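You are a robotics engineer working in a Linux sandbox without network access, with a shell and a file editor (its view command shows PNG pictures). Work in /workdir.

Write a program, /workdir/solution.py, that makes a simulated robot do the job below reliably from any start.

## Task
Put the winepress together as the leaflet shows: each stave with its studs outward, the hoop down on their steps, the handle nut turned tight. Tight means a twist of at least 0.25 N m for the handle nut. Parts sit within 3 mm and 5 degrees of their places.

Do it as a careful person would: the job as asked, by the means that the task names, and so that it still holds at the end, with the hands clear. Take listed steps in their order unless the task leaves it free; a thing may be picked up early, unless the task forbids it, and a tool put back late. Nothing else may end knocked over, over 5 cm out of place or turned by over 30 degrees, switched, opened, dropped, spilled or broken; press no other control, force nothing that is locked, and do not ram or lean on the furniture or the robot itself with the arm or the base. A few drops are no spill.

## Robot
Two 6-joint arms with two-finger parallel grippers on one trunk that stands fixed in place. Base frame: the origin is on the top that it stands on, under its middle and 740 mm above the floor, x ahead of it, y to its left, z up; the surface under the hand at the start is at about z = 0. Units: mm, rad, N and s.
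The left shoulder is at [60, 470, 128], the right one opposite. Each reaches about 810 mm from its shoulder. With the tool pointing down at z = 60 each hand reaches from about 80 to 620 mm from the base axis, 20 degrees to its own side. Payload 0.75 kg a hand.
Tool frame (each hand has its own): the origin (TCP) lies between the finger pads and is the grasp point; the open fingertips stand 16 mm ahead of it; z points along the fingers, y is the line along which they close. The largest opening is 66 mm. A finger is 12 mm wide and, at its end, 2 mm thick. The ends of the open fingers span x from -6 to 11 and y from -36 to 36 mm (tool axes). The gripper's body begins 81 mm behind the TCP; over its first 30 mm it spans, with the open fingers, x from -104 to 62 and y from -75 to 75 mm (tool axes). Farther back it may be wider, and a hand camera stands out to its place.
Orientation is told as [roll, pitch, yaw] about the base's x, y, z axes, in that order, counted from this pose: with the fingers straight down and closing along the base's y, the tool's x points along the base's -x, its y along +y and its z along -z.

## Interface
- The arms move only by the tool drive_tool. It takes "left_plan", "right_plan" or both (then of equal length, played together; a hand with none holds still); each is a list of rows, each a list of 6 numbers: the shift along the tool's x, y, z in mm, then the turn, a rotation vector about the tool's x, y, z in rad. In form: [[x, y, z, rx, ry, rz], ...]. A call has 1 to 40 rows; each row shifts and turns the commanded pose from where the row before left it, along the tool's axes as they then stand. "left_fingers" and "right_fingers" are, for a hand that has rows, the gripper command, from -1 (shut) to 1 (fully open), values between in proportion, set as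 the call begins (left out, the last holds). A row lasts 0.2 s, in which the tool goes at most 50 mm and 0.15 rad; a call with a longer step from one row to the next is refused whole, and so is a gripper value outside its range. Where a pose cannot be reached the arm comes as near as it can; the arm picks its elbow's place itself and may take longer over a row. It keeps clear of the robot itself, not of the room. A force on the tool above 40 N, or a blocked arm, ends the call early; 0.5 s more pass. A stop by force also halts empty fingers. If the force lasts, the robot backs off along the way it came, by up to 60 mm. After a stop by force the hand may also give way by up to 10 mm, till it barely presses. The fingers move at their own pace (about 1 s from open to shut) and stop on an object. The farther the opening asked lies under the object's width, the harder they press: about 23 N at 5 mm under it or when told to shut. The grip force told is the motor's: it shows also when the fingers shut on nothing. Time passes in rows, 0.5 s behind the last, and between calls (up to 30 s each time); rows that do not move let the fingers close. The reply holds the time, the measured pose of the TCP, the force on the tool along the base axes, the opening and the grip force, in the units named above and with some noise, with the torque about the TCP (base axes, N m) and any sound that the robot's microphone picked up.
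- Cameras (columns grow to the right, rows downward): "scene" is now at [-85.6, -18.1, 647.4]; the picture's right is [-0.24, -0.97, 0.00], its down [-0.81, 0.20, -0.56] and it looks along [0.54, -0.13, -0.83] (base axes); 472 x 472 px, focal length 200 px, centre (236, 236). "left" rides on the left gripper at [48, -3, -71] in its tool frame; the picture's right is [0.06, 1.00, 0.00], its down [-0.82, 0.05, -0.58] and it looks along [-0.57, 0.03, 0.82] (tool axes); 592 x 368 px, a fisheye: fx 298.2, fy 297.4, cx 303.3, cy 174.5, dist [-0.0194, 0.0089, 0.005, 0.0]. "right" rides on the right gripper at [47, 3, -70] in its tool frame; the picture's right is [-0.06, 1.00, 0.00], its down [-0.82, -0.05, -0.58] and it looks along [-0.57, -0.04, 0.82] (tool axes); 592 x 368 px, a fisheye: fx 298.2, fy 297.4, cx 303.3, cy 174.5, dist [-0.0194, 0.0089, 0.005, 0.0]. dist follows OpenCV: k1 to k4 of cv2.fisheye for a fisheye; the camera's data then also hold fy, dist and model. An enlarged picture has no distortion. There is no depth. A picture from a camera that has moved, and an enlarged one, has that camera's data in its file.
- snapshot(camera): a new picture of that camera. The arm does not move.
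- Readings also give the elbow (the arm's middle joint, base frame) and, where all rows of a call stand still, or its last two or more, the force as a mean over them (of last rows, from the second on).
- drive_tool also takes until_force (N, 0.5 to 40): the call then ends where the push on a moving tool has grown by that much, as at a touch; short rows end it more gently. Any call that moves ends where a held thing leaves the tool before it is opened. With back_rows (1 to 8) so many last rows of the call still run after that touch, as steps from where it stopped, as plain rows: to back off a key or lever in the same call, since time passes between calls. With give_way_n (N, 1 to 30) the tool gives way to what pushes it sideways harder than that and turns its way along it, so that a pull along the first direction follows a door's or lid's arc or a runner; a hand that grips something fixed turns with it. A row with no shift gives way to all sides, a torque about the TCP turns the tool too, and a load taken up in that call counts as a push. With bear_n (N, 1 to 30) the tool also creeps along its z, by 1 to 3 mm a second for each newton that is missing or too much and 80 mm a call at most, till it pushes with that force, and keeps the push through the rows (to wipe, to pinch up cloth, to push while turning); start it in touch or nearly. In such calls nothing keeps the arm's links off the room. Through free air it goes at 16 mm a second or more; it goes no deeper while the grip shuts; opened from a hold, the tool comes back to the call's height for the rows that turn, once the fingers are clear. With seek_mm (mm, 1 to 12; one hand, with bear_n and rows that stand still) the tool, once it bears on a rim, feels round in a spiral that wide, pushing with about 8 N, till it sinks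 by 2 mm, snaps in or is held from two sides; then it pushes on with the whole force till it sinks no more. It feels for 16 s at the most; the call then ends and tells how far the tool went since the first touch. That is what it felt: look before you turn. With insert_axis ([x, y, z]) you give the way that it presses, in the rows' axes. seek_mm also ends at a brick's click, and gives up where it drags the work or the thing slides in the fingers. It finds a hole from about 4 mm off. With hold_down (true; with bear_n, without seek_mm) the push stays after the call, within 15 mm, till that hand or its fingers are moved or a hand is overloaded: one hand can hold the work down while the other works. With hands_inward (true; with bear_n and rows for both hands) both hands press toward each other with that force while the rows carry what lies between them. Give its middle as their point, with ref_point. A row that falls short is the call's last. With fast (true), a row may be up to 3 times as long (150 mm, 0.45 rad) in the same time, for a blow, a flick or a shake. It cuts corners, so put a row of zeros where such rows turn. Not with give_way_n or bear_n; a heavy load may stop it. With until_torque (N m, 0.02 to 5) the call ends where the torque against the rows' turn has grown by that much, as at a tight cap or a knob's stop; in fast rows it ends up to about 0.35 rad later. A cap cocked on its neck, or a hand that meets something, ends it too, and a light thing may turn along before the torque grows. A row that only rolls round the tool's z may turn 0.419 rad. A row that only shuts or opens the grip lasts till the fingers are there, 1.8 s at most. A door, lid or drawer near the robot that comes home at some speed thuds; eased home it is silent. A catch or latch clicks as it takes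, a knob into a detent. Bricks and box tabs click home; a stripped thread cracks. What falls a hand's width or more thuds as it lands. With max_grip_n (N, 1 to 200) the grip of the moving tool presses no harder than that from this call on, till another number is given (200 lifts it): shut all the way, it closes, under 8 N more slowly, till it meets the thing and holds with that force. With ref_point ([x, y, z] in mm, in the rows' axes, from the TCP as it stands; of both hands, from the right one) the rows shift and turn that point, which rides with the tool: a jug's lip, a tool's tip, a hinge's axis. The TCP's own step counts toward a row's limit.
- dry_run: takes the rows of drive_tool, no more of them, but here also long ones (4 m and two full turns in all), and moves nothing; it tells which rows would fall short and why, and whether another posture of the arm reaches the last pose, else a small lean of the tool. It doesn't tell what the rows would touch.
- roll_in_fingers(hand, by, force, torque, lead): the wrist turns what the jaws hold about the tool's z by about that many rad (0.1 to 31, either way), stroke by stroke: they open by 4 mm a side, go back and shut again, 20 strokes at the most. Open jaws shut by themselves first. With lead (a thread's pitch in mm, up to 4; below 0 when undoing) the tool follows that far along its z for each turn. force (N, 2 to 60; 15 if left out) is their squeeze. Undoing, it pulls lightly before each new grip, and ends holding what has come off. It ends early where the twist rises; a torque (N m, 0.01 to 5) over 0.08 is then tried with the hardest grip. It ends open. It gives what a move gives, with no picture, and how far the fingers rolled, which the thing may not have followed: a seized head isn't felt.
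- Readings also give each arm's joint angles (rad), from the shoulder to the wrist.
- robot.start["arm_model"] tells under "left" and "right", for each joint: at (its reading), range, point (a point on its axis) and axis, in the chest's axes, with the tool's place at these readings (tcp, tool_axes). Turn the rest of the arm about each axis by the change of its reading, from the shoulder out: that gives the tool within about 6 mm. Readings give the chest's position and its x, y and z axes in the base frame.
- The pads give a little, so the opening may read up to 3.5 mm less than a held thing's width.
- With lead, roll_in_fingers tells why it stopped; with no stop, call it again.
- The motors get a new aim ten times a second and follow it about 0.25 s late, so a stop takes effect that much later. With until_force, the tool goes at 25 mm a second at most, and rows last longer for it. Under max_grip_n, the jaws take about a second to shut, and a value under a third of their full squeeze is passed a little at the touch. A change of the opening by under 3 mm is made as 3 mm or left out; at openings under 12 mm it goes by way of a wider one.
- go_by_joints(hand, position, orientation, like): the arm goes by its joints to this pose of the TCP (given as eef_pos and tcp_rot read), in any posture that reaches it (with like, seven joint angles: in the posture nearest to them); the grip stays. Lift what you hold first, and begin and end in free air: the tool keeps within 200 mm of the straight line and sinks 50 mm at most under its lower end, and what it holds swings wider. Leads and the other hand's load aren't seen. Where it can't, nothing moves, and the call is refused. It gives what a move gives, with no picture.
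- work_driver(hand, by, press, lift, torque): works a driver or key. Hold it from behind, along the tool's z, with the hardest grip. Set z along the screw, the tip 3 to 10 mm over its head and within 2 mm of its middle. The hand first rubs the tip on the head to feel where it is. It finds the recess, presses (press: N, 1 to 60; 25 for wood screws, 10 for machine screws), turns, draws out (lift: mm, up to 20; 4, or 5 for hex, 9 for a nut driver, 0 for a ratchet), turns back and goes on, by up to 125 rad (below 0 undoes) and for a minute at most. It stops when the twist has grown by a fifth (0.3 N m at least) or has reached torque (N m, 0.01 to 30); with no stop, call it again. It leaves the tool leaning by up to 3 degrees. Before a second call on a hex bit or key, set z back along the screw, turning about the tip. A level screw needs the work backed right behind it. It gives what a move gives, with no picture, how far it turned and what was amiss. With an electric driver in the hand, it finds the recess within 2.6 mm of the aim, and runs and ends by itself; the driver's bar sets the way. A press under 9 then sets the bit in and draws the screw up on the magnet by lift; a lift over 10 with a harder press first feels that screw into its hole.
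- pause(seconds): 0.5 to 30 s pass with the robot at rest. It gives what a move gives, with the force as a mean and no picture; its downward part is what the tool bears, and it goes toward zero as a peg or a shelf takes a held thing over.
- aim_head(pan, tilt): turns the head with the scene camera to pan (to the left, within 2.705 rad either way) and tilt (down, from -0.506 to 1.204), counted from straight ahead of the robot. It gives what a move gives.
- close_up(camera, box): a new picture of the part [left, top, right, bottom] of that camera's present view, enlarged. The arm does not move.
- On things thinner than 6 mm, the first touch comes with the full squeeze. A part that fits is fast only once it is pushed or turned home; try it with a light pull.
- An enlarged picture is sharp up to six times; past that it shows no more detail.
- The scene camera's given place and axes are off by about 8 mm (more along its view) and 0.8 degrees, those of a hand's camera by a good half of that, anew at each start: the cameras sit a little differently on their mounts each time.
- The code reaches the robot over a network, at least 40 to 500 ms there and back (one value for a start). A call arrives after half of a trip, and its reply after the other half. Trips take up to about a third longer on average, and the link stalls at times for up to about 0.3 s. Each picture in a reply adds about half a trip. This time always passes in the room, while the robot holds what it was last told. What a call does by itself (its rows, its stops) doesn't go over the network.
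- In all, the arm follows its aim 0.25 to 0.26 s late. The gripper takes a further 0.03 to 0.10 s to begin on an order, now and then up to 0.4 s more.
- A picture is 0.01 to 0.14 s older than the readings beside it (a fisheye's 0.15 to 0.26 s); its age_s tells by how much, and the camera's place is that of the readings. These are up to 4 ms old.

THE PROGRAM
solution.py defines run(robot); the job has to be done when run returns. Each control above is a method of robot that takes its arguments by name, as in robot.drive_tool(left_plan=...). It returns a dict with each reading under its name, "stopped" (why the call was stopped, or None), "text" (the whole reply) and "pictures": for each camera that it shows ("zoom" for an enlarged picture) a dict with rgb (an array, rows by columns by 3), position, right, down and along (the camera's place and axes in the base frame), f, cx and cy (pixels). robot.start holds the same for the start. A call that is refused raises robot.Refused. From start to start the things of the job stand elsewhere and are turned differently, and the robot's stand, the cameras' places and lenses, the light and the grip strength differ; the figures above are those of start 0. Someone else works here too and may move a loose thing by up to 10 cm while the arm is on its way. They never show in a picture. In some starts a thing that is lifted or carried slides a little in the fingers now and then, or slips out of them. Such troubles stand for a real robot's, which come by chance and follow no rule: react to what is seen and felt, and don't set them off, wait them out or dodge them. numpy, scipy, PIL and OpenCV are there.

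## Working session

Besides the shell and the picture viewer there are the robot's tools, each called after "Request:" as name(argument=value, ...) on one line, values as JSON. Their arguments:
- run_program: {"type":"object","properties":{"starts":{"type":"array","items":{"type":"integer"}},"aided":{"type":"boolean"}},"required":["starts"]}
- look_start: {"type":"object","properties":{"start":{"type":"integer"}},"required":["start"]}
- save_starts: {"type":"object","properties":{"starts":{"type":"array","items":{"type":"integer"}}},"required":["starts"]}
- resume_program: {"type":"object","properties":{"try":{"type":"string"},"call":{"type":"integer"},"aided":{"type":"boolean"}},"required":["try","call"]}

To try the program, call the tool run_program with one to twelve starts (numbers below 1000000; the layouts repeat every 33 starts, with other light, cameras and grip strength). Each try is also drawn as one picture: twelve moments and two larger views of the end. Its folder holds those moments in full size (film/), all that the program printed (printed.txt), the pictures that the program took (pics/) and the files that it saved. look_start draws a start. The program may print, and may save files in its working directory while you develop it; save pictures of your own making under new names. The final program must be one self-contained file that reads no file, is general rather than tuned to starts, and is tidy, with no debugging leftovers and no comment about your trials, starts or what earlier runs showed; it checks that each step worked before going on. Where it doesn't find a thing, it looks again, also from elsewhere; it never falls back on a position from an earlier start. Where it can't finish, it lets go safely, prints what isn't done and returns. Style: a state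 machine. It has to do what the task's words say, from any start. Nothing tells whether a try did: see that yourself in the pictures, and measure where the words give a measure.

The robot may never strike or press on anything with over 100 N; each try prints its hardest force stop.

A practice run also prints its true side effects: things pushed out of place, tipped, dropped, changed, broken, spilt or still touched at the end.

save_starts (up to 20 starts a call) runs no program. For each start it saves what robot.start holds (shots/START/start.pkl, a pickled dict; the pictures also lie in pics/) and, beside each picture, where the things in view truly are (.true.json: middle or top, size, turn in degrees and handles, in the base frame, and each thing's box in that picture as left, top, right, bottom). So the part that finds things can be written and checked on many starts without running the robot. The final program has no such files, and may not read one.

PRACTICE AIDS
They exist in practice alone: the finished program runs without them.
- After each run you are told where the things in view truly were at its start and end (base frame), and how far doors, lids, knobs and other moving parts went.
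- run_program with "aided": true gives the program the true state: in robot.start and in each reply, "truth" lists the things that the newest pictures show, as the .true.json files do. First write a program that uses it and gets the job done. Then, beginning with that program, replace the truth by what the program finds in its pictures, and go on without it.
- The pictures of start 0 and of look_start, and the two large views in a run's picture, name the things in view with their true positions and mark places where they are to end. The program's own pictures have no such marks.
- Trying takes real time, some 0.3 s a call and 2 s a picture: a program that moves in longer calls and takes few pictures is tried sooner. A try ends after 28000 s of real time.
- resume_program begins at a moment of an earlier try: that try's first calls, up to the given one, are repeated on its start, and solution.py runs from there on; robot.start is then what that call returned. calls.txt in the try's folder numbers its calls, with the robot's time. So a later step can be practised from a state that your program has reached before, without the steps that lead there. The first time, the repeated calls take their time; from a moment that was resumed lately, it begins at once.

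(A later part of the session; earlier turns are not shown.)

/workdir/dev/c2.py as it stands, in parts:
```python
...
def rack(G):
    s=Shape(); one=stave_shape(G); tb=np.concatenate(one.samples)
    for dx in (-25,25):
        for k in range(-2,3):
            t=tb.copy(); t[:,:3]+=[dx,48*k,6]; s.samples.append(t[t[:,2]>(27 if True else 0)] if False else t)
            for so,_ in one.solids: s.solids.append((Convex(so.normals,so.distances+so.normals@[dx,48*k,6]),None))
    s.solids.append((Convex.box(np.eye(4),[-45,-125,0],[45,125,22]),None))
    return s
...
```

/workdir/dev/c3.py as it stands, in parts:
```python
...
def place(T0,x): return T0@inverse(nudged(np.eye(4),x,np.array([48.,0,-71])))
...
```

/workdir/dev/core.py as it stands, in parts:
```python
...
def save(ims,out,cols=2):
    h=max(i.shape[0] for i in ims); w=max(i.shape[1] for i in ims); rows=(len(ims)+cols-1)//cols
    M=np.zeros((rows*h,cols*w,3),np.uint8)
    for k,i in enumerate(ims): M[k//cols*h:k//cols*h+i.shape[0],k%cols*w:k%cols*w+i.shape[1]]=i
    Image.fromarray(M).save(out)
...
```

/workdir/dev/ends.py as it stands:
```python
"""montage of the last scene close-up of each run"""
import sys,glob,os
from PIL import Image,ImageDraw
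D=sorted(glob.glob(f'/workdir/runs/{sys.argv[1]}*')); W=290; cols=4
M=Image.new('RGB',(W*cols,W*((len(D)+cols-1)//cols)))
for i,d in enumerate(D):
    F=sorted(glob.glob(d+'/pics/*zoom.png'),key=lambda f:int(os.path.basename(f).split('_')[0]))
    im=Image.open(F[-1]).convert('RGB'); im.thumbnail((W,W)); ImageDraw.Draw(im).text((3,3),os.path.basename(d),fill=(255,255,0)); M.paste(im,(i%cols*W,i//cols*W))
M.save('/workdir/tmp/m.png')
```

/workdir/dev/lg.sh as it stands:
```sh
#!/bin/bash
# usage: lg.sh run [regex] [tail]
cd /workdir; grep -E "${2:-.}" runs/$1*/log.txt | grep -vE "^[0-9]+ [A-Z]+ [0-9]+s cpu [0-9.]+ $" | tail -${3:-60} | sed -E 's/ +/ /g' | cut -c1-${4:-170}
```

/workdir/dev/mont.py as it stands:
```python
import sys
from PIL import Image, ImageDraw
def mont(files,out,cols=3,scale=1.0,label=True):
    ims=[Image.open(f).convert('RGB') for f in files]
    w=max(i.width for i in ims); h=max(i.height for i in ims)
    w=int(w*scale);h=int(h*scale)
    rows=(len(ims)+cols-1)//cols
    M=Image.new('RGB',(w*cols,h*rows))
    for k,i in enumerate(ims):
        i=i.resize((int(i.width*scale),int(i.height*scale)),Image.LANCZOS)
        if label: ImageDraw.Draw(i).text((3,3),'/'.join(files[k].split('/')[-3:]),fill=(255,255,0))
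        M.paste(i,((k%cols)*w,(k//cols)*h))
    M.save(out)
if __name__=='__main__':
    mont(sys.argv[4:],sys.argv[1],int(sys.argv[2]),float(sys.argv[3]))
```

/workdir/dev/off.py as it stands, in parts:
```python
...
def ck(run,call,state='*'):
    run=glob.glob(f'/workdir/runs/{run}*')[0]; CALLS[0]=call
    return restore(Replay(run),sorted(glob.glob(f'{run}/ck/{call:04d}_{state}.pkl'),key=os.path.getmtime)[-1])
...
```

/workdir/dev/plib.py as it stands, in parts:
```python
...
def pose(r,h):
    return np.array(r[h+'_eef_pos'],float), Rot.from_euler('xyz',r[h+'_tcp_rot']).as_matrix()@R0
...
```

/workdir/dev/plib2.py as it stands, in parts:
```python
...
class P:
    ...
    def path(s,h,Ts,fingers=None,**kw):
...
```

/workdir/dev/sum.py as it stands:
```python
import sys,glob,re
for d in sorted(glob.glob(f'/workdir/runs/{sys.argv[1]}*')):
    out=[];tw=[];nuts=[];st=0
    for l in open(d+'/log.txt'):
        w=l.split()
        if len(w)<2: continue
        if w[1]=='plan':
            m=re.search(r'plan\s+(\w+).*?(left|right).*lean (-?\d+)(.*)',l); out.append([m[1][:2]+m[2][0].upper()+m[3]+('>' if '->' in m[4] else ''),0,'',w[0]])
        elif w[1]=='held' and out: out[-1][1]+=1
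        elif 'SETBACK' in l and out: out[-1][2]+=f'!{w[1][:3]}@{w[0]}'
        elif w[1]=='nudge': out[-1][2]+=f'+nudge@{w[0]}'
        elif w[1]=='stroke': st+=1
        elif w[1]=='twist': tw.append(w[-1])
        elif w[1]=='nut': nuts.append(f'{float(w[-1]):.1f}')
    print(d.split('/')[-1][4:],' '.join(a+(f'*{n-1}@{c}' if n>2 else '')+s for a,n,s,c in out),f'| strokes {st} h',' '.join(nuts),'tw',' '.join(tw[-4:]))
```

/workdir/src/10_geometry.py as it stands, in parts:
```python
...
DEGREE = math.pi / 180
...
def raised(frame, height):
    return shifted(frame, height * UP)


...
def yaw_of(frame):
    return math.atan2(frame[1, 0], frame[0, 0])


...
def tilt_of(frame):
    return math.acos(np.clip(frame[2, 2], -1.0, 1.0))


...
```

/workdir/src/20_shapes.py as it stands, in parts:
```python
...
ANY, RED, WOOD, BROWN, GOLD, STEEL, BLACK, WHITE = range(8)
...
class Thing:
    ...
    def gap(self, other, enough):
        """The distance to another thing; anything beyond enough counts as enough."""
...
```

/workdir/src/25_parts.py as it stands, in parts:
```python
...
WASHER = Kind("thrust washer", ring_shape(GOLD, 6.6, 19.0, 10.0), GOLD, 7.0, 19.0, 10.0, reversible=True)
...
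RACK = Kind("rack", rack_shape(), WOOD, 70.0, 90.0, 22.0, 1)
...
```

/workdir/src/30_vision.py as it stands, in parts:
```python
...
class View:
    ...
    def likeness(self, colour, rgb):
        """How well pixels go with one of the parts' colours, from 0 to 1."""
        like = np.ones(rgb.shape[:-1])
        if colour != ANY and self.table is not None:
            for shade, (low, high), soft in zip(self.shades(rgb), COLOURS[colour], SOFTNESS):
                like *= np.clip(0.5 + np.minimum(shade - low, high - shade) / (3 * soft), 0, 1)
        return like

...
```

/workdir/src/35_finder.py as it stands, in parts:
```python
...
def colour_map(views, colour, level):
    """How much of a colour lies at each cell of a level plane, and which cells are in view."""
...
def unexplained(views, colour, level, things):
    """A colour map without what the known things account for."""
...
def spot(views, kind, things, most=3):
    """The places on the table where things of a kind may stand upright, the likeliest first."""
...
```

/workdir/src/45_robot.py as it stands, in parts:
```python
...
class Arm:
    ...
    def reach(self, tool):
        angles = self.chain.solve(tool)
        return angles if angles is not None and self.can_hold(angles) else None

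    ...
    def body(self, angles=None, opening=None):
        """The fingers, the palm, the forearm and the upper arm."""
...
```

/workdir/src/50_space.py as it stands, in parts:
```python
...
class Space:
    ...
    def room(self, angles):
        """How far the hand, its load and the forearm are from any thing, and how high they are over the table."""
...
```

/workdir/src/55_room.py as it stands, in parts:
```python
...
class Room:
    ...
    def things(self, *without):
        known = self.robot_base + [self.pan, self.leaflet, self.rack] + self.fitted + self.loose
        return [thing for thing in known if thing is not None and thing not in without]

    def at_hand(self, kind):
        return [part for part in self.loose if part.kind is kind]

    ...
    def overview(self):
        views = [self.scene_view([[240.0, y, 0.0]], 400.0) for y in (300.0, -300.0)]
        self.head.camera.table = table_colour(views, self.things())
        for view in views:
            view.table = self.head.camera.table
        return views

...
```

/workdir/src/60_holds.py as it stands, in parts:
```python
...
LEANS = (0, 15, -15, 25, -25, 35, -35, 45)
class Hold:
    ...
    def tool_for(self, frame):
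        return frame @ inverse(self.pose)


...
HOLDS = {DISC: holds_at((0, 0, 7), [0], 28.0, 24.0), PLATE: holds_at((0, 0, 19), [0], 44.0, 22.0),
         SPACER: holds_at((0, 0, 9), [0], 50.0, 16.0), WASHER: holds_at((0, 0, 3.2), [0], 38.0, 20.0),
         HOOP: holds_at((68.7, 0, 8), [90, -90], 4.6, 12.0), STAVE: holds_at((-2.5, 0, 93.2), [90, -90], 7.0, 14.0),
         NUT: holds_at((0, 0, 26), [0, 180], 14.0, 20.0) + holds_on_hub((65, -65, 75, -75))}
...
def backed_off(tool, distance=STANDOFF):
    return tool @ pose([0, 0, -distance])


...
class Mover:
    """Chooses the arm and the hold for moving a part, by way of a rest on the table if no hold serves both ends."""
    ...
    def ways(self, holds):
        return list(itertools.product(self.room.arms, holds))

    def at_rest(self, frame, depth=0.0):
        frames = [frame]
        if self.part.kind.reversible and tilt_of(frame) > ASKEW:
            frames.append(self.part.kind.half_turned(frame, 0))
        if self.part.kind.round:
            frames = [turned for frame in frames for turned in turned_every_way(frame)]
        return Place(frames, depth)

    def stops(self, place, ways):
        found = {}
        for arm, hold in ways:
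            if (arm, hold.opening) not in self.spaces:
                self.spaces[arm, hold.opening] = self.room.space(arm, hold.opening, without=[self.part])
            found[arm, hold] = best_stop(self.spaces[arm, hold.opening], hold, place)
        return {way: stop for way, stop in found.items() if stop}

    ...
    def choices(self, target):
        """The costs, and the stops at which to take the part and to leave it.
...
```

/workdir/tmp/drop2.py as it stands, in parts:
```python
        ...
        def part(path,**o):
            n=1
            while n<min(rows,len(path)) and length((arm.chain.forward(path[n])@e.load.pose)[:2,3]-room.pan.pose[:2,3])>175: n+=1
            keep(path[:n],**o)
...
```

```bash
cd /workdir; cp -r src tmp/src_040; python dev/sum.py 040 | cut -c1-330; python dev/ends.py 040; dev/lg.sh 040_start123 'washer|nut|rack|SETB' 14 130
```

```text
start121 drR15!APP@92 drR25 prR15 spR15 spR15 stL35 stL25 stL-0> stR15 stL-15 stL-0> stR0 stL-15 stL-35 stL15*2@485 stL25 stL15 hoR-0 thR25 haL35*2@630 | strokes 13 h 10.3 7.3 4.0 0.7 0.2 tw 0.55 0.48 0.64 0.71
start122 drR25 prR25 spR15 spR15 stL15*2@198 stL0 stL0 stL-15 stL0 stL-0*2@343 stL0 stL-0 stL0 stL0 hoR-0 thL0 haL0 | strokes 12 h 9.9 5.4 2.0 0.1 tw 0.4 0.46 0.56 0.6
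start123 drL25 prR25 spR25 spR25 stL35*2@207 stL25 stL-0> stR15 stL15 stL45*2@357 stL0 stL25 stL0 stL15*2@475 stL15 hoR15!CHO@627!CHO@637!CHO@645!CHO@653!CHO@661!CHO@669!CHO@677!CHO@685!CHO@693!CHO@701!CHO@709!CHO@717!CHO@725!CHO@733 | strokes 0 h  tw 
start124 drL15 prR0> prL0!APP@150 prL15 spR0> spL0 spR0> spL0 stL-0 stL-0 stL0 stL-0 stL0 stL-0 stL0*2@484 stL0 stL0 stL0 hoL25 thL0 haL-0 | strokes 12 h 10.9 6.3 3.2 0.3 tw 0.46 0.52 0.59 0.66
start92 drL25 prR35 spR35 spR-35 stL-25 stL15 stL-0> stR25 stL-0 stL25 stL-0 stL15 stL0 stL0 stL0 hoR25 thL15 haL15 | strokes 12 h 10.0 6.8 3.3 0.2 tw 0.18 0.37 0.56 0.6
start93 drR25 prR-25!APP@120 prR-35 spR25 spR-25 stL-15*2@232 stL-0> stR15*2@297 stL15 stL35*2@363 stL0 stL15 stL0 stL15 stL0 stL-0 hoR15 thL-15 haL15*2@619 | strokes 12 h 9.7 5.9 2.4 -0.5 tw 0.53 0.55 0.58 0.67
start94 drL25!APP@95 drL15 prR45 spR-35 spR-35 stL35 stL25 stL-0> stR35 stL15 stL-35*2@383 stL-15*2@419 stL15 stL0 stL15 stL0 hoR-25+nudge@597+nudge@607+nudge@617 thL15 haL25 | strokes 12 h 10.2 6.7 3.5 0.5 tw 0.42 0.48 0.58 0.65
start95 drR25 prR25 spR25 spR25*2@164 stL-0> stR25 stL35 stL-0> stR15 stL25 stL-0> stR15*2@391 stL-15 stL35 stL0 stL25 stL15 hoR15 thL25 haL35*5@620!THR@641!THR@653 haR35 | strokes 12 h 9.9 7.0 3.3 0.4 tw 0.46 0.49 0.6 0.65
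start96 drR0 prR0 spR15!APP@144 spR0 spR0 stL35 stL25 stL0> stR0 stL-15 stR35 stL-15 stL35 stL15*2@446 stL25 stL15 hoR-0 thR0 haL35 | strokes 13 h 10.9 7.7 4.4 1.0 0.6 tw 0.46 0.48 0.56 0.62
start97 drR15!GRA@100 drR-15 prR-15 spR15 spR15 stL-0> stR15 stL35*2@298 stL-0> stR15 stL25*3@388 stL0> stR-0 stL-25 stL35*3@511 stL25 stL25!GRA@591 stL35 stL25 hoR-0!CAR@689 hoR0 thR15 haL45*2@773 | strokes 13 h 10.7 7.8 4.3 0.8 -0.2 tw 0.46 0.51 0.6 0.63
start98 drR15 prR-15 spR15 spR15 stL45!APP@236 stL-35 stL25 stL-0> stL0>!APP@347 stL15>!APP@395 stL-15> stL-15> stR15 stL15!APP@501 stL25 stL-15 stL15> stL15> stR-0 stL15!CHO@662!CHO@682!CHO@700!CHO@718!CHO@736!CHO@754!CHO@772!CHO@790!CHO@808!CHO@826 stL-35 stL15 stL25*2@1095 stL15 hoR-0+nudge@1307+nudge@1317+nudge@1327 thL-25 h
start99 drR0 prR0 spR0 spR0 stR-35 stL-0> stR0 stL0>!GRA@288 stL-0> stR0 stL-0> stR0*2@400 stL0> stR-0 stL-0> stR15 stL0> stR-0 stL15> stR-15*2@623 stL0> stR15 stR35 hoR-0 thR15 haL-0> haR15*2@816 | strokes 12 h 9.9 6.6 3.2 0.0 tw 0.48 0.53 0.59 0.7
680 rack 0.68/219 [424.5 306. 1. ] 0.6591542698930966
685 CHOOSE 1018s cpu 0.3 SETBACK
688 rack 0.69/219 [424.5 306. 0.9] 0.6673199721819448
693 CHOOSE 1018s cpu 0.4 SETBACK
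696 rack 0.68/219 [424.5 306. 0.9] 0.6548563463198566
701 CHOOSE 1018s cpu 0.4 SETBACK
704 rack 0.67/219 [424.5 305.9 1. ] 0.6540170741393576
709 CHOOSE 1018s cpu 0.4 SETBACK
712 rack 0.68/219 [424.5 305.9 1. ] 0.6579823816707561
717 CHOOSE 1018s cpu 0.4 SETBACK
720 rack 0.67/219 [424.5 305.9 1. ] 0.6537886204677898
725 CHOOSE 1018s cpu 0.3 SETBACK
728 rack 0.67/219 [424.6 306. 0.9] 0.649480319439584
733 CHOOSE 1018s cpu 0.4 SETBACK
```

```bash
cd /workdir; dev/lg.sh 040_start98 'plan|find 0\.[6-9]|SETB|seen 0\.[0-4]|rack|facing' 200 130 | sed -n '18,95p'
```

```text
89 rack 0.13/1455 [435.6 306.5 -0.1] 0.08621469038960693
90 facing [4.2 4.3]
90 rack 0.08/1326 [558.5 420.4 -0. ] 0.04309906655780747
105 find 0.87/276 [ 415.5 -261.9 9. ] hoop 0.85 0
106 find 0.92/162 [ 197.4 -383.6 15. ] pressing plate 0.7 0
107 find 0.87/181 [ 218. -237.2 11. ] drain disc 0.73 0
108 find 0.90/175 [ 555.2 -242.2 15. ] spacer block 0.78 0
110 find 0.92/173 [ 359.4 -427.3 15. ] spacer block 0.77 0
111 find 0.92/106 [163.1 337.1 5. ] thrust washer 0.83 0
112 find 0.92/126 [119. 23. 18.9] handle nut 0.81 0
113 find 0.69/177 [359.6 124.3 56. ] stave 0.51 0
116 find 0.65/178 [351.2 268.8 56. ] stave 0.5 0
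126 plan drain disc right [ 218. -237. -0.] cost 3/8 slide 44 lean 15 
152 plan pressing plate right [ 197. -384. -0.] cost 1/6 slide 16 lean -15 
178 plan spacer block right [ 555. -242. -0.] cost 1/1 slide 0 lean 15 
205 plan spacer block right [ 359. -427. -0.] cost 2/1 slide 0 lean 15 
232 plan stave left [351. 269. 0.] cost 11/10 slide 0 lean 45 
236 facing [33.4 37.8]
236 APPROACH 440s cpu 0.6 SETBACK
244 facing [11.8 12.3]
244 rack 0.21/1433 [403.5 241.7 -2.7] 0.1227677117656344
245 facing [9.1 7.9]
245 rack 0.14/1627 [437.1 307.2 -2.6] 0.0907000105406061
264 find 0.67/568 [348.7 316. 62.4] stave 0.53 1
264 find 0.65/317 [347.8 315.7 58.8] stave 0.55 179
264 find 0.64/502 [398.5 318.9 62.4] stave 0.57 0
270 find 0.62/178 [345.2 216.3 56. ] stave 0.5 0
279 plan stave left [398. 319. 6.] cost 5/18 slide 0 lean -35 
283 facing [55.8 33.4]
307 plan stave left [349. 316. 6.] cost 5/4 slide 0 lean 25 
311 facing [48.3 32.6]
335 plan stave left [345. 216. -0.] cost 0/0 slide 0 lean -0 -> [180. 35. 0.]
339 facing [30. 30.]
340 plan stave left [341. 221. -5.] cost 0/2 slide 0 lean 0 -> [180. 35. 0.]
344 facing [32.9 19.8]
347 facing [30.6 18.1]
347 seen 0.49/143 [-0.6 2.5 0.8 -0. 0.5 -0.5] 0.31
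347 APPROACH 698s cpu 1.1 SETBACK
355 facing [11. 11.]
355 rack 0.17/1722 [407.5 227. -5.1] 0.11023400929922911
356 facing [7.9 8.9]
356 rack 0.14/1443 [447.5 318.3 0.8] 0.0888395545031676
376 find 0.61/527 [398.9 270. 62.7] stave 0.54 3
376 find 0.62/527 [398.8 270. 62.7] stave 0.55 3
376 find 0.64/176 [354.1 219.9 56. ] stave 0.56 0
381 find 0.65/177 [359.9 124.4 56. ] stave 0.52 0
382 find 0.65/218 [355. 271. 56.] stave 0.56 0
389 find 0.78/58 [363.9 275.7 56. ] stave 0.6 0
391 plan stave left [354. 220. 0.] cost 1/1 slide 0 lean 15 -> [110. -70. 0.]
395 facing [35.7 34.6]
395 seen 0.44/128 [-0.9 13.3 -3.3 0. -0.9 -1.5] 0.38
395 APPROACH 826s cpu 0.6 SETBACK
403 facing [8.4 7.8]
403 rack 0.15/1324 [448. 304.2 -1.2] 0.08384826030475057
404 facing [3.7 3.7]
404 rack 0.07/1438 [571. 450.3 1. ] 0.03743621136732188
425 find 0.60/218 [362.3 119.1 56. ] stave 0.45 0
425 find 0.70/64 [414.8 272.8 56. ] stave 0.61 0
430 find 0.64/178 [344.8 216.2 56. ] stave 0.48 0
431 find 0.66/177 [359.8 124.4 56. ] stave 0.53 0
438 plan stave left [415. 273. -0.] cost 1/1 slide 0 lean -15 -> [180. 70. 0.]
442 facing [41.4 57.7]
443 plan stave left [401. 271. 7.] cost 1/2 slide 0 lean -15 -> [180. 35. 0.]
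447 facing [61.9 40.6]
468 plan stave right [181. 35. 0.] cost 1/1 slide 0 lean 15 
472 facing [59.3 45.4]
497 plan stave left [345. 216. 0.] cost 1/4 slide 0 lean 15 
501 facing [28. 27.8]
501 seen 0.47/153 [-0.1 16. 5.8 -0. 0.7 21.1] 0.3
501 APPROACH 1096s cpu 0.6 SETBACK
509 facing [5.2 4.7]
509 rack 0.09/1664 [456.3 327.6 3.5] 0.05150646353448119
510 facing [3.9 3.7]
510 rack 0.08/1742 [564.2 416.7 -1.3] 0.038653304224257
531 find 0.63/617 [359.3 123.7 62.5] stave 0.47 0
531 find 0.61/133 [354.2 219.2 56. ] stave 0.5 0
536 find 0.67/178 [354.1 220.8 56. ] stave 0.51 0
543 plan stave left [354. 221. 0.] cost 3/3 slide 0 lean 25 
```

```bash
cd /workdir; ls runs/040_start98/ | grep rack | head -5; ls runs/040_start98/pics | head -8; python dev/mont.py tmp/m2.png 3 0.66 runs/040_start98/n00*_rack.jpg $(ls runs/040_start98/pics/* | sed -n '7,8p'); grep -E "rack" runs/040_start98/log.txt | head -4
```

```text
n0014_rack.jpg
n0015_rack.jpg
n0089_rack.jpg
n0090_rack.jpg
n0244_rack.jpg
000_left.json
000_left.png
000_right.json
000_right.png
000_scene.json
000_scene.png
009_zoom.json
009_zoom.png
14   rack 0.19/1520 [408.8 232.1  -3.1] 0.13860225837670942
15   rack 0.22/1644 [388.  223.8   1.9] 0.15480769079271178
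89   rack 0.13/1455 [435.6 306.5  -0.1] 0.08621469038960693
90   rack 0.08/1326 [558.5 420.4  -0. ] 0.04309906655780747Traceback (most recent call last):
  File "/workdir/dev/mont.py", line 15, in <module>
    mont(sys.argv[4:],sys.argv[1],int(sys.argv[2]),float(sys.argv[3]))
    ~~~~^^^^^^^^^^^^^^^^^^^^^^^^^^^^^^^^^^^^^^^^^^^^^^^^^^^^^^^^^^^^^^
  File "/workdir/dev/mont.py", line 4, in mont
    ims=[Image.open(f).convert('RGB') for f in files]
         ~~~~~~~~~~^^^
    raise UnidentifiedImageError(msg)
PIL.UnidentifiedImageError: cannot identify image file 'runs/040_start98/pics/009_zoom.json'
```

View /workdir/tmp/m.png

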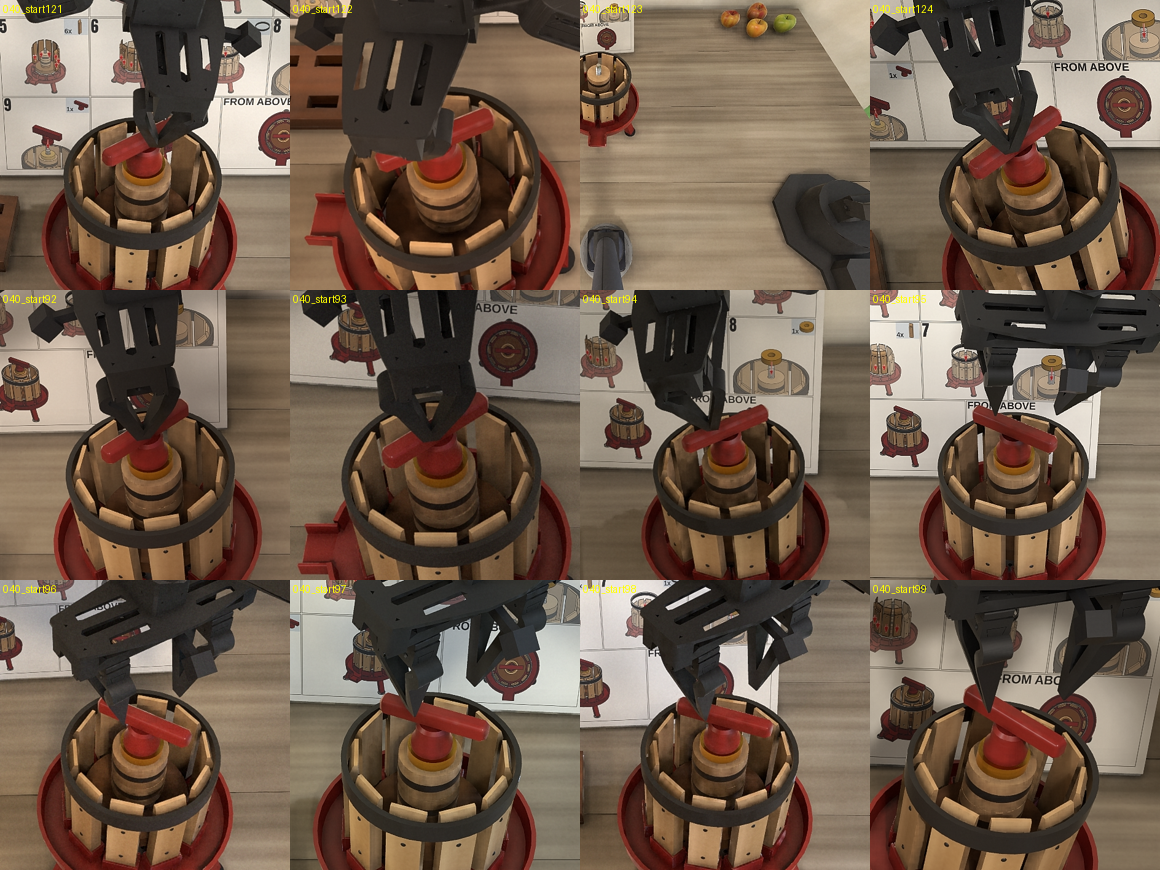

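```bash
cd /workdir; python dev/mont.py tmp/m2.png 3 0.6 runs/040_start98/n00*_rack.jpg runs/040_start98/pics/009_zoom.png runs/040_start123/pics/000_scene.png
```

```text
(no output)
```

View /workdir/tmp/m2.png

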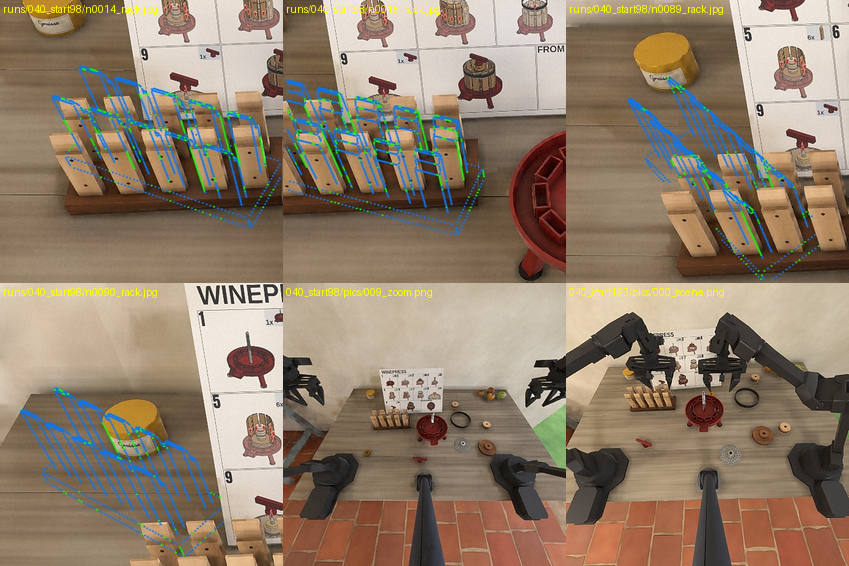

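```bash
cd /workdir; grep -E "find 0\.[6-9].*(washer|nut)" runs/040_start123/log.txt | cut -c1-120; cat > tmp/t.py <<'E'
exec(open('/workdir/dev/off.py').read())
ims=[]
for c in (12,87):
    f=sorted(glob.glob('/workdir/runs/040_start98/ck/*SURVEY*'))[0 if c==12 else 1]; c=int(os.path.basename(f)[:4])
    job=ck('040_start98',c,'SURVEY'); room=job.room; views=room.overview()
    v=unexplained(views,WOOD,70,room.things()); print(spot(views,RACK,room.things(),2))
    fp=np.min([colour_map(views[:1],WOOD,level)[0] for level in (35,60,85,110)],0)
    ims+=[views[0].rgb.astype(np.uint8),np.dstack([views[0].likeness(WOOD,views[0].rgb),views[0].likeness(BROWN,views[0].rgb),0*views[0].rgb[...,0]]).__mul__(255).astype(np.uint8)]
    ims+=[cv2.resize((np.dstack([v,fp,fp])[::-1,::-1][:,:200]*255).astype(np.uint8),ims[-1].shape[1::-1])]
save([cv2.resize(i,(390,390)) for i in ims],'/workdir/tmp/m.png',3)
job=ck('040_start123',627,'CHOOSE'); room=job.room; part=room.at_hand(WASHER)[0]; print(part.middle, room.rack.pose[:3,3],room.leaflet.pose[:3,3],yaw_of(room.leaflet.pose))
m=Mover(room,part); target=job.seats[0].place(room.pan)
print(len(m.stops(m.at_rest(part.pose),m.ways(HOLDS[WASHER]))),len(m.stops(target,m.ways(HOLDS[WASHER]))),len(m.choices(target)))
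E
python tmp/t.py
```

```text
28   find 0.94/120 [182.3 294.6  18.9] handle nut 0.82 0
97   find 0.94/120 [177.8 305.1  18.9] handle nut 0.81 0
627   find 0.89/100 [490.  -32.1   2.7] thrust washer 0.61 1
[array([406., 260.,   0.]), array([410., 160.,   0.])]
[array([486., 336.,   0.]), array([642., 420.,   0.])]
[490.  -32.1   2.7] [424.5 306.    0. ] [540.  113.6  12.4] 0.06442312421068344
0 14 0
```

View /workdir/tmp/m.png

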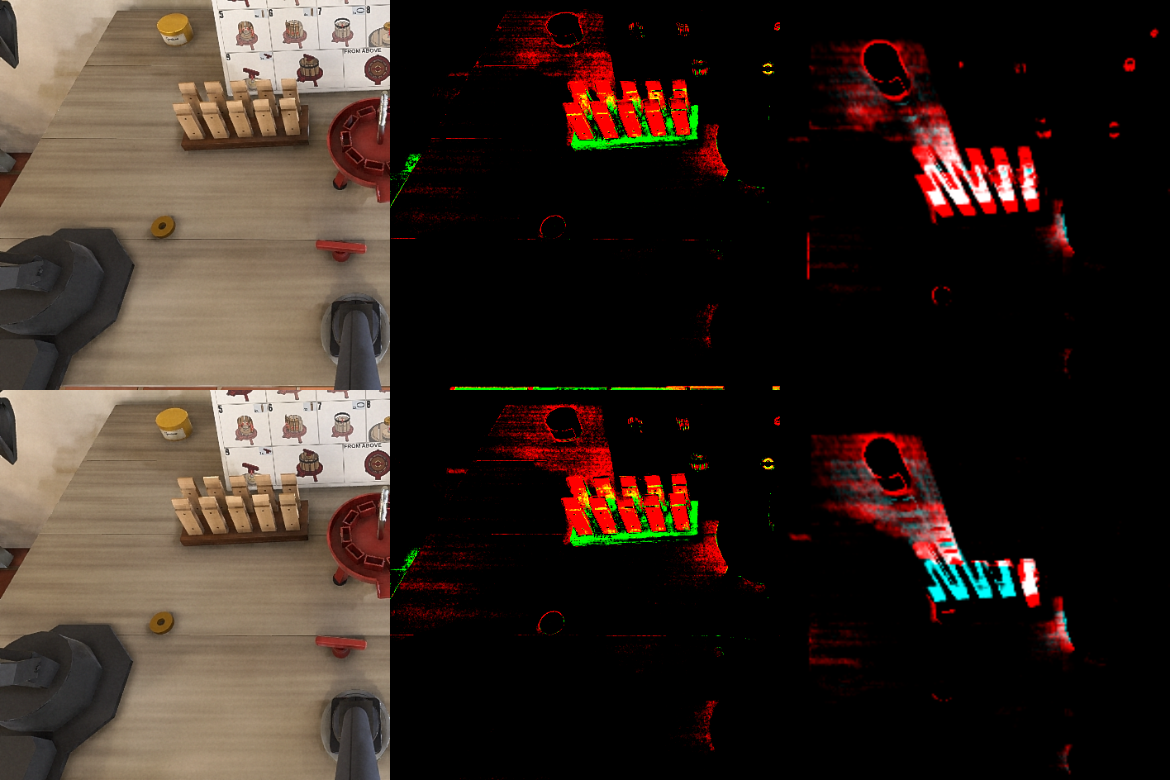

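```bash
cd /workdir; cat > tmp/t.py <<'E'
exec(open('/workdir/dev/off.py').read())
job=ck('040_start123',627,'CHOOSE'); room=job.room; part=room.at_hand(WASHER)[0]
m=Mover(room,part); print(part.pose[:3,3],tilt_of(part.pose)/DEGREE)
for arm in room.arms:
  for i,h in enumerate(HOLDS[WASHER]):
    R=[]
    for k,fr in enumerate(m.at_rest(part.pose).frames):
        tool=h.tool_for(fr)
        Q=[arm.reach(t) for t in (raised(tool,38),tool,backed_off(tool))]
        if any(q is None for q in Q): continue
        out=[]
        for q in Q[1:2]:
            parts=arm.body(q,h.opening)[:3]
            for pn,p in zip(('fing','palm','fore'),parts):
                if p.bottom<1.5: out.append(f'{pn} table {p.bottom:.1f}')
                for t in room.things(part):
                    g=p.gap(t,10)
                    if g<3: out.append(f'{pn}-{t.kind.name[:5] if t.kind else "base"} {g:.0f}')
        R.append((len(out),k,out))
    print(arm.name[0],LEANS[i],len(R),[r[1:] for r in sorted(R)[:2]])
E
python tmp/t.py | cut -c1-200; python dev/mont.py tmp/m2.png 2 0.8 $(ls runs/040_start123/n0627_find*.jpg | head -3)
```

```text
[490.  -32.1  -2.3] 1.1783820214425085
l 0 0 []
l 15 0 []
l -15 0 []
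l 25 5 [(3, ['fing table 0.5', 'fing-pan -8', 'palm-pan -3', 'palm-stave -1']), (4, ['fing table 0.4', 'fing-pan -8', 'palm-pan -6', 'palm-stave -7'])]
l -25 4 [(18, ['fing table 0.5', 'fing-pan -11', 'palm-pan -4', 'palm-stave -1']), (19, ['fing table 0.4', 'fing-pan -11', 'palm-pan -8', 'palm-stave -9', 'palm-stave 1'])]
l 35 8 [(2, ['fing table 0.7', 'fing-pan -11', 'palm-pan -12']), (3, ['fing table 0.5', 'fing-pan -13', 'palm-pan -11', 'palm-stave -1'])]
l -35 8 [(17, ['fing table 0.7', 'fing-pan -11', 'palm-pan -12']), (18, ['fing table 0.5', 'fing-pan -16', 'palm-pan -13', 'palm-stave -1'])]
l 45 7 [(2, ['fing table 0.7', 'fing-pan -11', 'palm-pan -13', 'palm-leafl -2']), (3, ['fing table 0.6', 'fing-pan -17', 'palm-pan -17', 'palm-stave -1'])]
r 0 0 []
r 15 7 [(15, ['fing table 1.0']), (16, ['fing table 1.0'])]
r -15 8 [(0, ['fing table 1.0']), (1, ['fing table 1.0'])]
r 25 11 [(16, ['fing table 1.0']), (17, ['fing table 0.8'])]
r -25 10 [(1, ['fing table 1.0']), (2, ['fing table 0.8'])]
r 35 11 [(16, ['fing table 0.9']), (17, ['fing table 0.8'])]
r -35 10 [(1, ['fing table 0.9']), (2, ['fing table 0.8'])]
r 45 9 [(16, ['fing table 0.9']), (17, ['fing table 0.8'])]
```

View /workdir/tmp/m2.png

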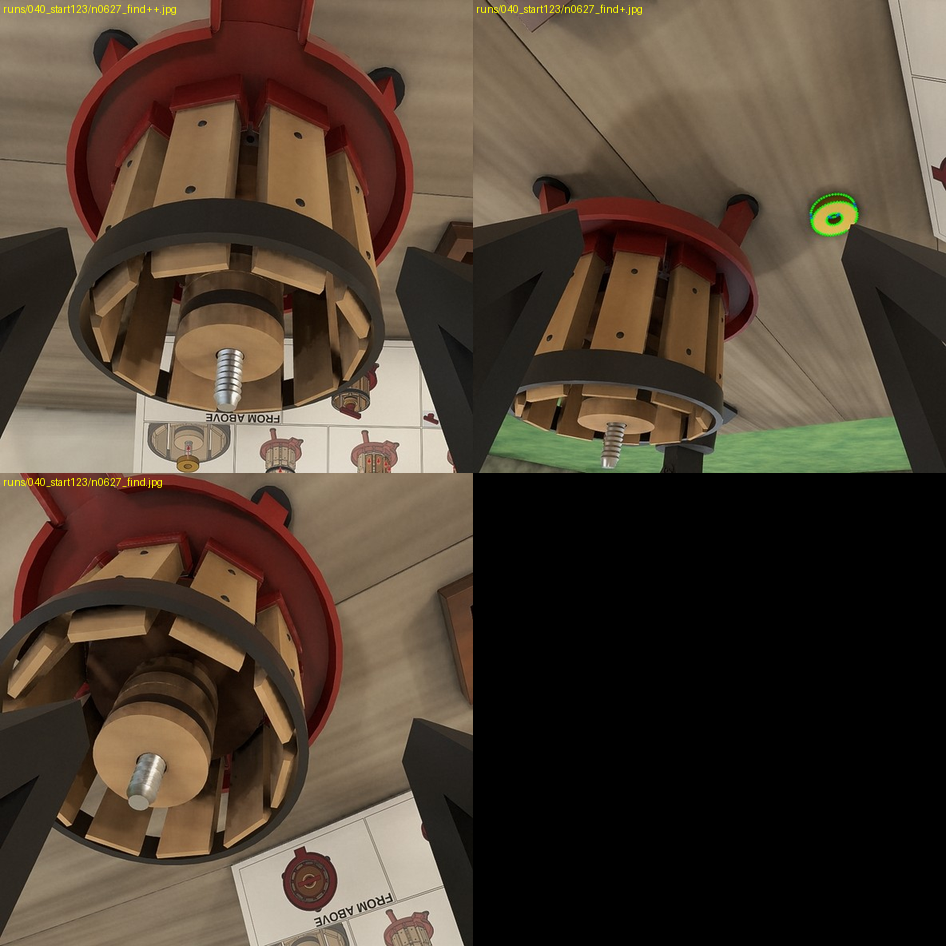

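```bash
cd /workdir; awk '$1>=618 && $1<=700' runs/040_start95/log.txt | grep -E "plan|held|hover|push|pull|SETB|check|grasp|seen" | sed -E 's/ +/ /g' | cut -c1-130; echo; grep -hE "pull" runs/040*/log.txt | sed -E 's/ +/ /g' | cut -c1-120; echo;  awk '$1>=590 && $1<=625' runs/040_start94/log.txt | grep -E "nudge|check"| sed -E 's/ +/ /g' | cut -c1-120
```

```text
619 check 0.93/97 [-0. -0.6 0.3 0.1 -0. -0. ] [-0.2 0.3 -0.2]
620 plan handle nut left [180. 77. -0.] cost 8/8 slide 0 lean 35 
624 seen 0.79/123 [ 0.7 -2. 0.1 0.2 -0.1 0.6] 0.57
629 grasp [-0.4 -0.3 0.7 -0.1 0.1 -0.1] 13.5
632 held 0.86/119 [-0.3 0.2 0.2 0.8 -0.2 0.2] [0. 0. 0.] [119]
636 held 0.83/163 [ 0.1 0. 0. 0.1 -0. 0.2] [-0.2 -0.1 -0.2] [118, 45]
638 hover [-0.9 -0. 9.4 0.1 0.2 -0.2]
639 push [ 0.9 -0. 2.1 -0.2 -0.1 -0.1] -1.5 [ 8.4 -19.6 5.6]
641 pull [ 1.9 1.5 4.4 0.3 -0.5 -0.2] 5.970296247842754 [-13.3 14.5 -9.8]
641 THREAD 1070s cpu 0.0 SETBACK
644 held 0.81/120 [ 0.2 -0. -0.3 -0.1 2.7 -0. ] [0. 0. 0.] [120]
648 held 0.90/157 [ 0. 0. 0.1 -0. 0. -0.1] [-0.2 0.1 -0.2] [121, 36]
650 hover [-0.2 0.4 8.9 0.3 0.2 -0.2]
651 push [ 0.7 -0.4 1.2 -0.4 -0.3 -0.1] -1.5 [ 9.4 -20.3 4.2]
653 pull [-0.4 0.2 4.8 0.4 -0.1 -0.5] 6.22918909943661 [-11.3 13.6 -8.3]
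653 THREAD 1091s cpu 0.0 SETBACK
656 held 0.81/118 [ 0.2 0.1 0.1 -0.1 2.2 -0.1] [0. 0. 0.] [118]
659 held 0.88/119 [ 0. 0. -0.1 -0.2 0. -0. ] [0. 0. 0.] [119]
661 hover [ 0.5 0.3 5. 0.1 0. -0.2]
662 push [ 0.4 -0.6 0.5 -0.2 -0.1 -0. ] -1.5 [-1.2 -2.8 6.6]
668 check 0.89/131 [ 1. -0.4 0.4 -0.2 -0.2 -0.1] [0. 0. 0.]
670 plan handle nut right [216. 140. 0.] cost 6/5 slide 0 lean 35 
674 seen 0.72/112 [ 1.8 2.1 0.5 0.2 -0. 0.3] 0.52
680 grasp [-0.9 1. 2. 0.3 0. -0.2] 13.5
683 held 0.84/108 [ 0.3 -0.4 -0.5 -0.2 0.2 0.2] [0. 0. 0.] [108]
687 held 0.90/211 [ 0. 0. 0.1 -0.1 -0. 0. ] [ 0.4 -0.8 0.7] [107, 104]
689 hover [-0.2 1.9 10.9 0.4 -0.1 0.2]
690 push [ 0.9 0.4 1.1 -0.1 -0.2 -0.2] -1.5 [14. 15.8 4.5]
692 pull [-0.1 0. 0.1 -0.3 0.7 0.2] -0.06012217790006957 [ -6.9 -16. -12.9]
699 check 0.89/184 [-0.5 -0.4 0.7 -0.6 -0.4 0.9] [-0.1 0.4 -0.2]

658 pull [-0.1 0.1 0. 0.9 0. -0.1] 0.8923959945744286 [-11.8 12.6 -13.9]
565 pull [-0. 0.1 0.1 0.9 -0. -0.1] 0.6190561989428147 [ -2.8 15.4 -18.7]
672 pull [-0.1 0.1 0.2 0.8 0.7 -0. ] 0.17772914660972106 [ -9.7 13. -17.4]
591 pull [ 0. 0. 0.2 0.6 0.4 -0.1] -0.04027602124554619 [ -7.6 9.5 -15.9]
646 pull [-0.1 0. 0.1 0.8 0.5 -0.2] 0.6761461197450558 [ -8.8 11.6 -14.1]
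672 pull [-0.1 -0. 0. 0.5 0.4 -0. ] 0.3863310430278091 [-12.6 11.3 -14.3]
641 pull [ 1.9 1.5 4.4 0.3 -0.5 -0.2] 5.970296247842754 [-13.3 14.5 -9.8]
653 pull [-0.4 0.2 4.8 0.4 -0.1 -0.5] 6.22918909943661 [-11.3 13.6 -8.3]
692 pull [-0.1 0. 0.1 -0.3 0.7 0.2] -0.06012217790006957 [ -6.9 -16. -12.9]
610 pull [ 1.3 1.2 3.4 0.4 -0.4 0. ] 4.944585056455139 [-9.6 15.6 -9.8]
801 pull [-0.2 -0.6 1. 0.9 -0. -0.2] 2.321170889929533 [-10.7 10.4 -8. ]
1381 pull [-0.1 0.1 0.2 -0.5 0.3 -0.4] 0.4725598254969441 [ -5.2 -12. -17.9]
843 pull [-0.1 0.1 0.1 -0.2 0.4 -0.1] 0.3194802589758865 [ -8. -11.3 -15.9]

591 check 0.79/312 [-2. 0.3 0.5 -0.1 -0.2 -0. ] [-0. -0.2 -0.6]
597 nudge [ 0.2 0.7 -0.4 0.2 0. 0.3] 2.99 0.7288094113238134
602 check 0.77/199 [-0. 0.1 -0.4 0.3 0.1 0. ] [-0. 0. -0.]
607 nudge [-0.6 2.1 1. 0.1 0. 0. ] 2.93 0.6490474210307051
612 check 0.74/203 [ 0.2 0.1 0.1 0.1 -0.1 -0. ] [-0.2 -0.1 -0.1]
617 nudge [-0.8 -0.9 -0.9 0. -0.2 0.2] 2.85 0.6026840141384064
622 check 0.73/228 [-0.2 -0.1 0.1 -0. 0. -0. ] [-0. 0.1 0.1]
```

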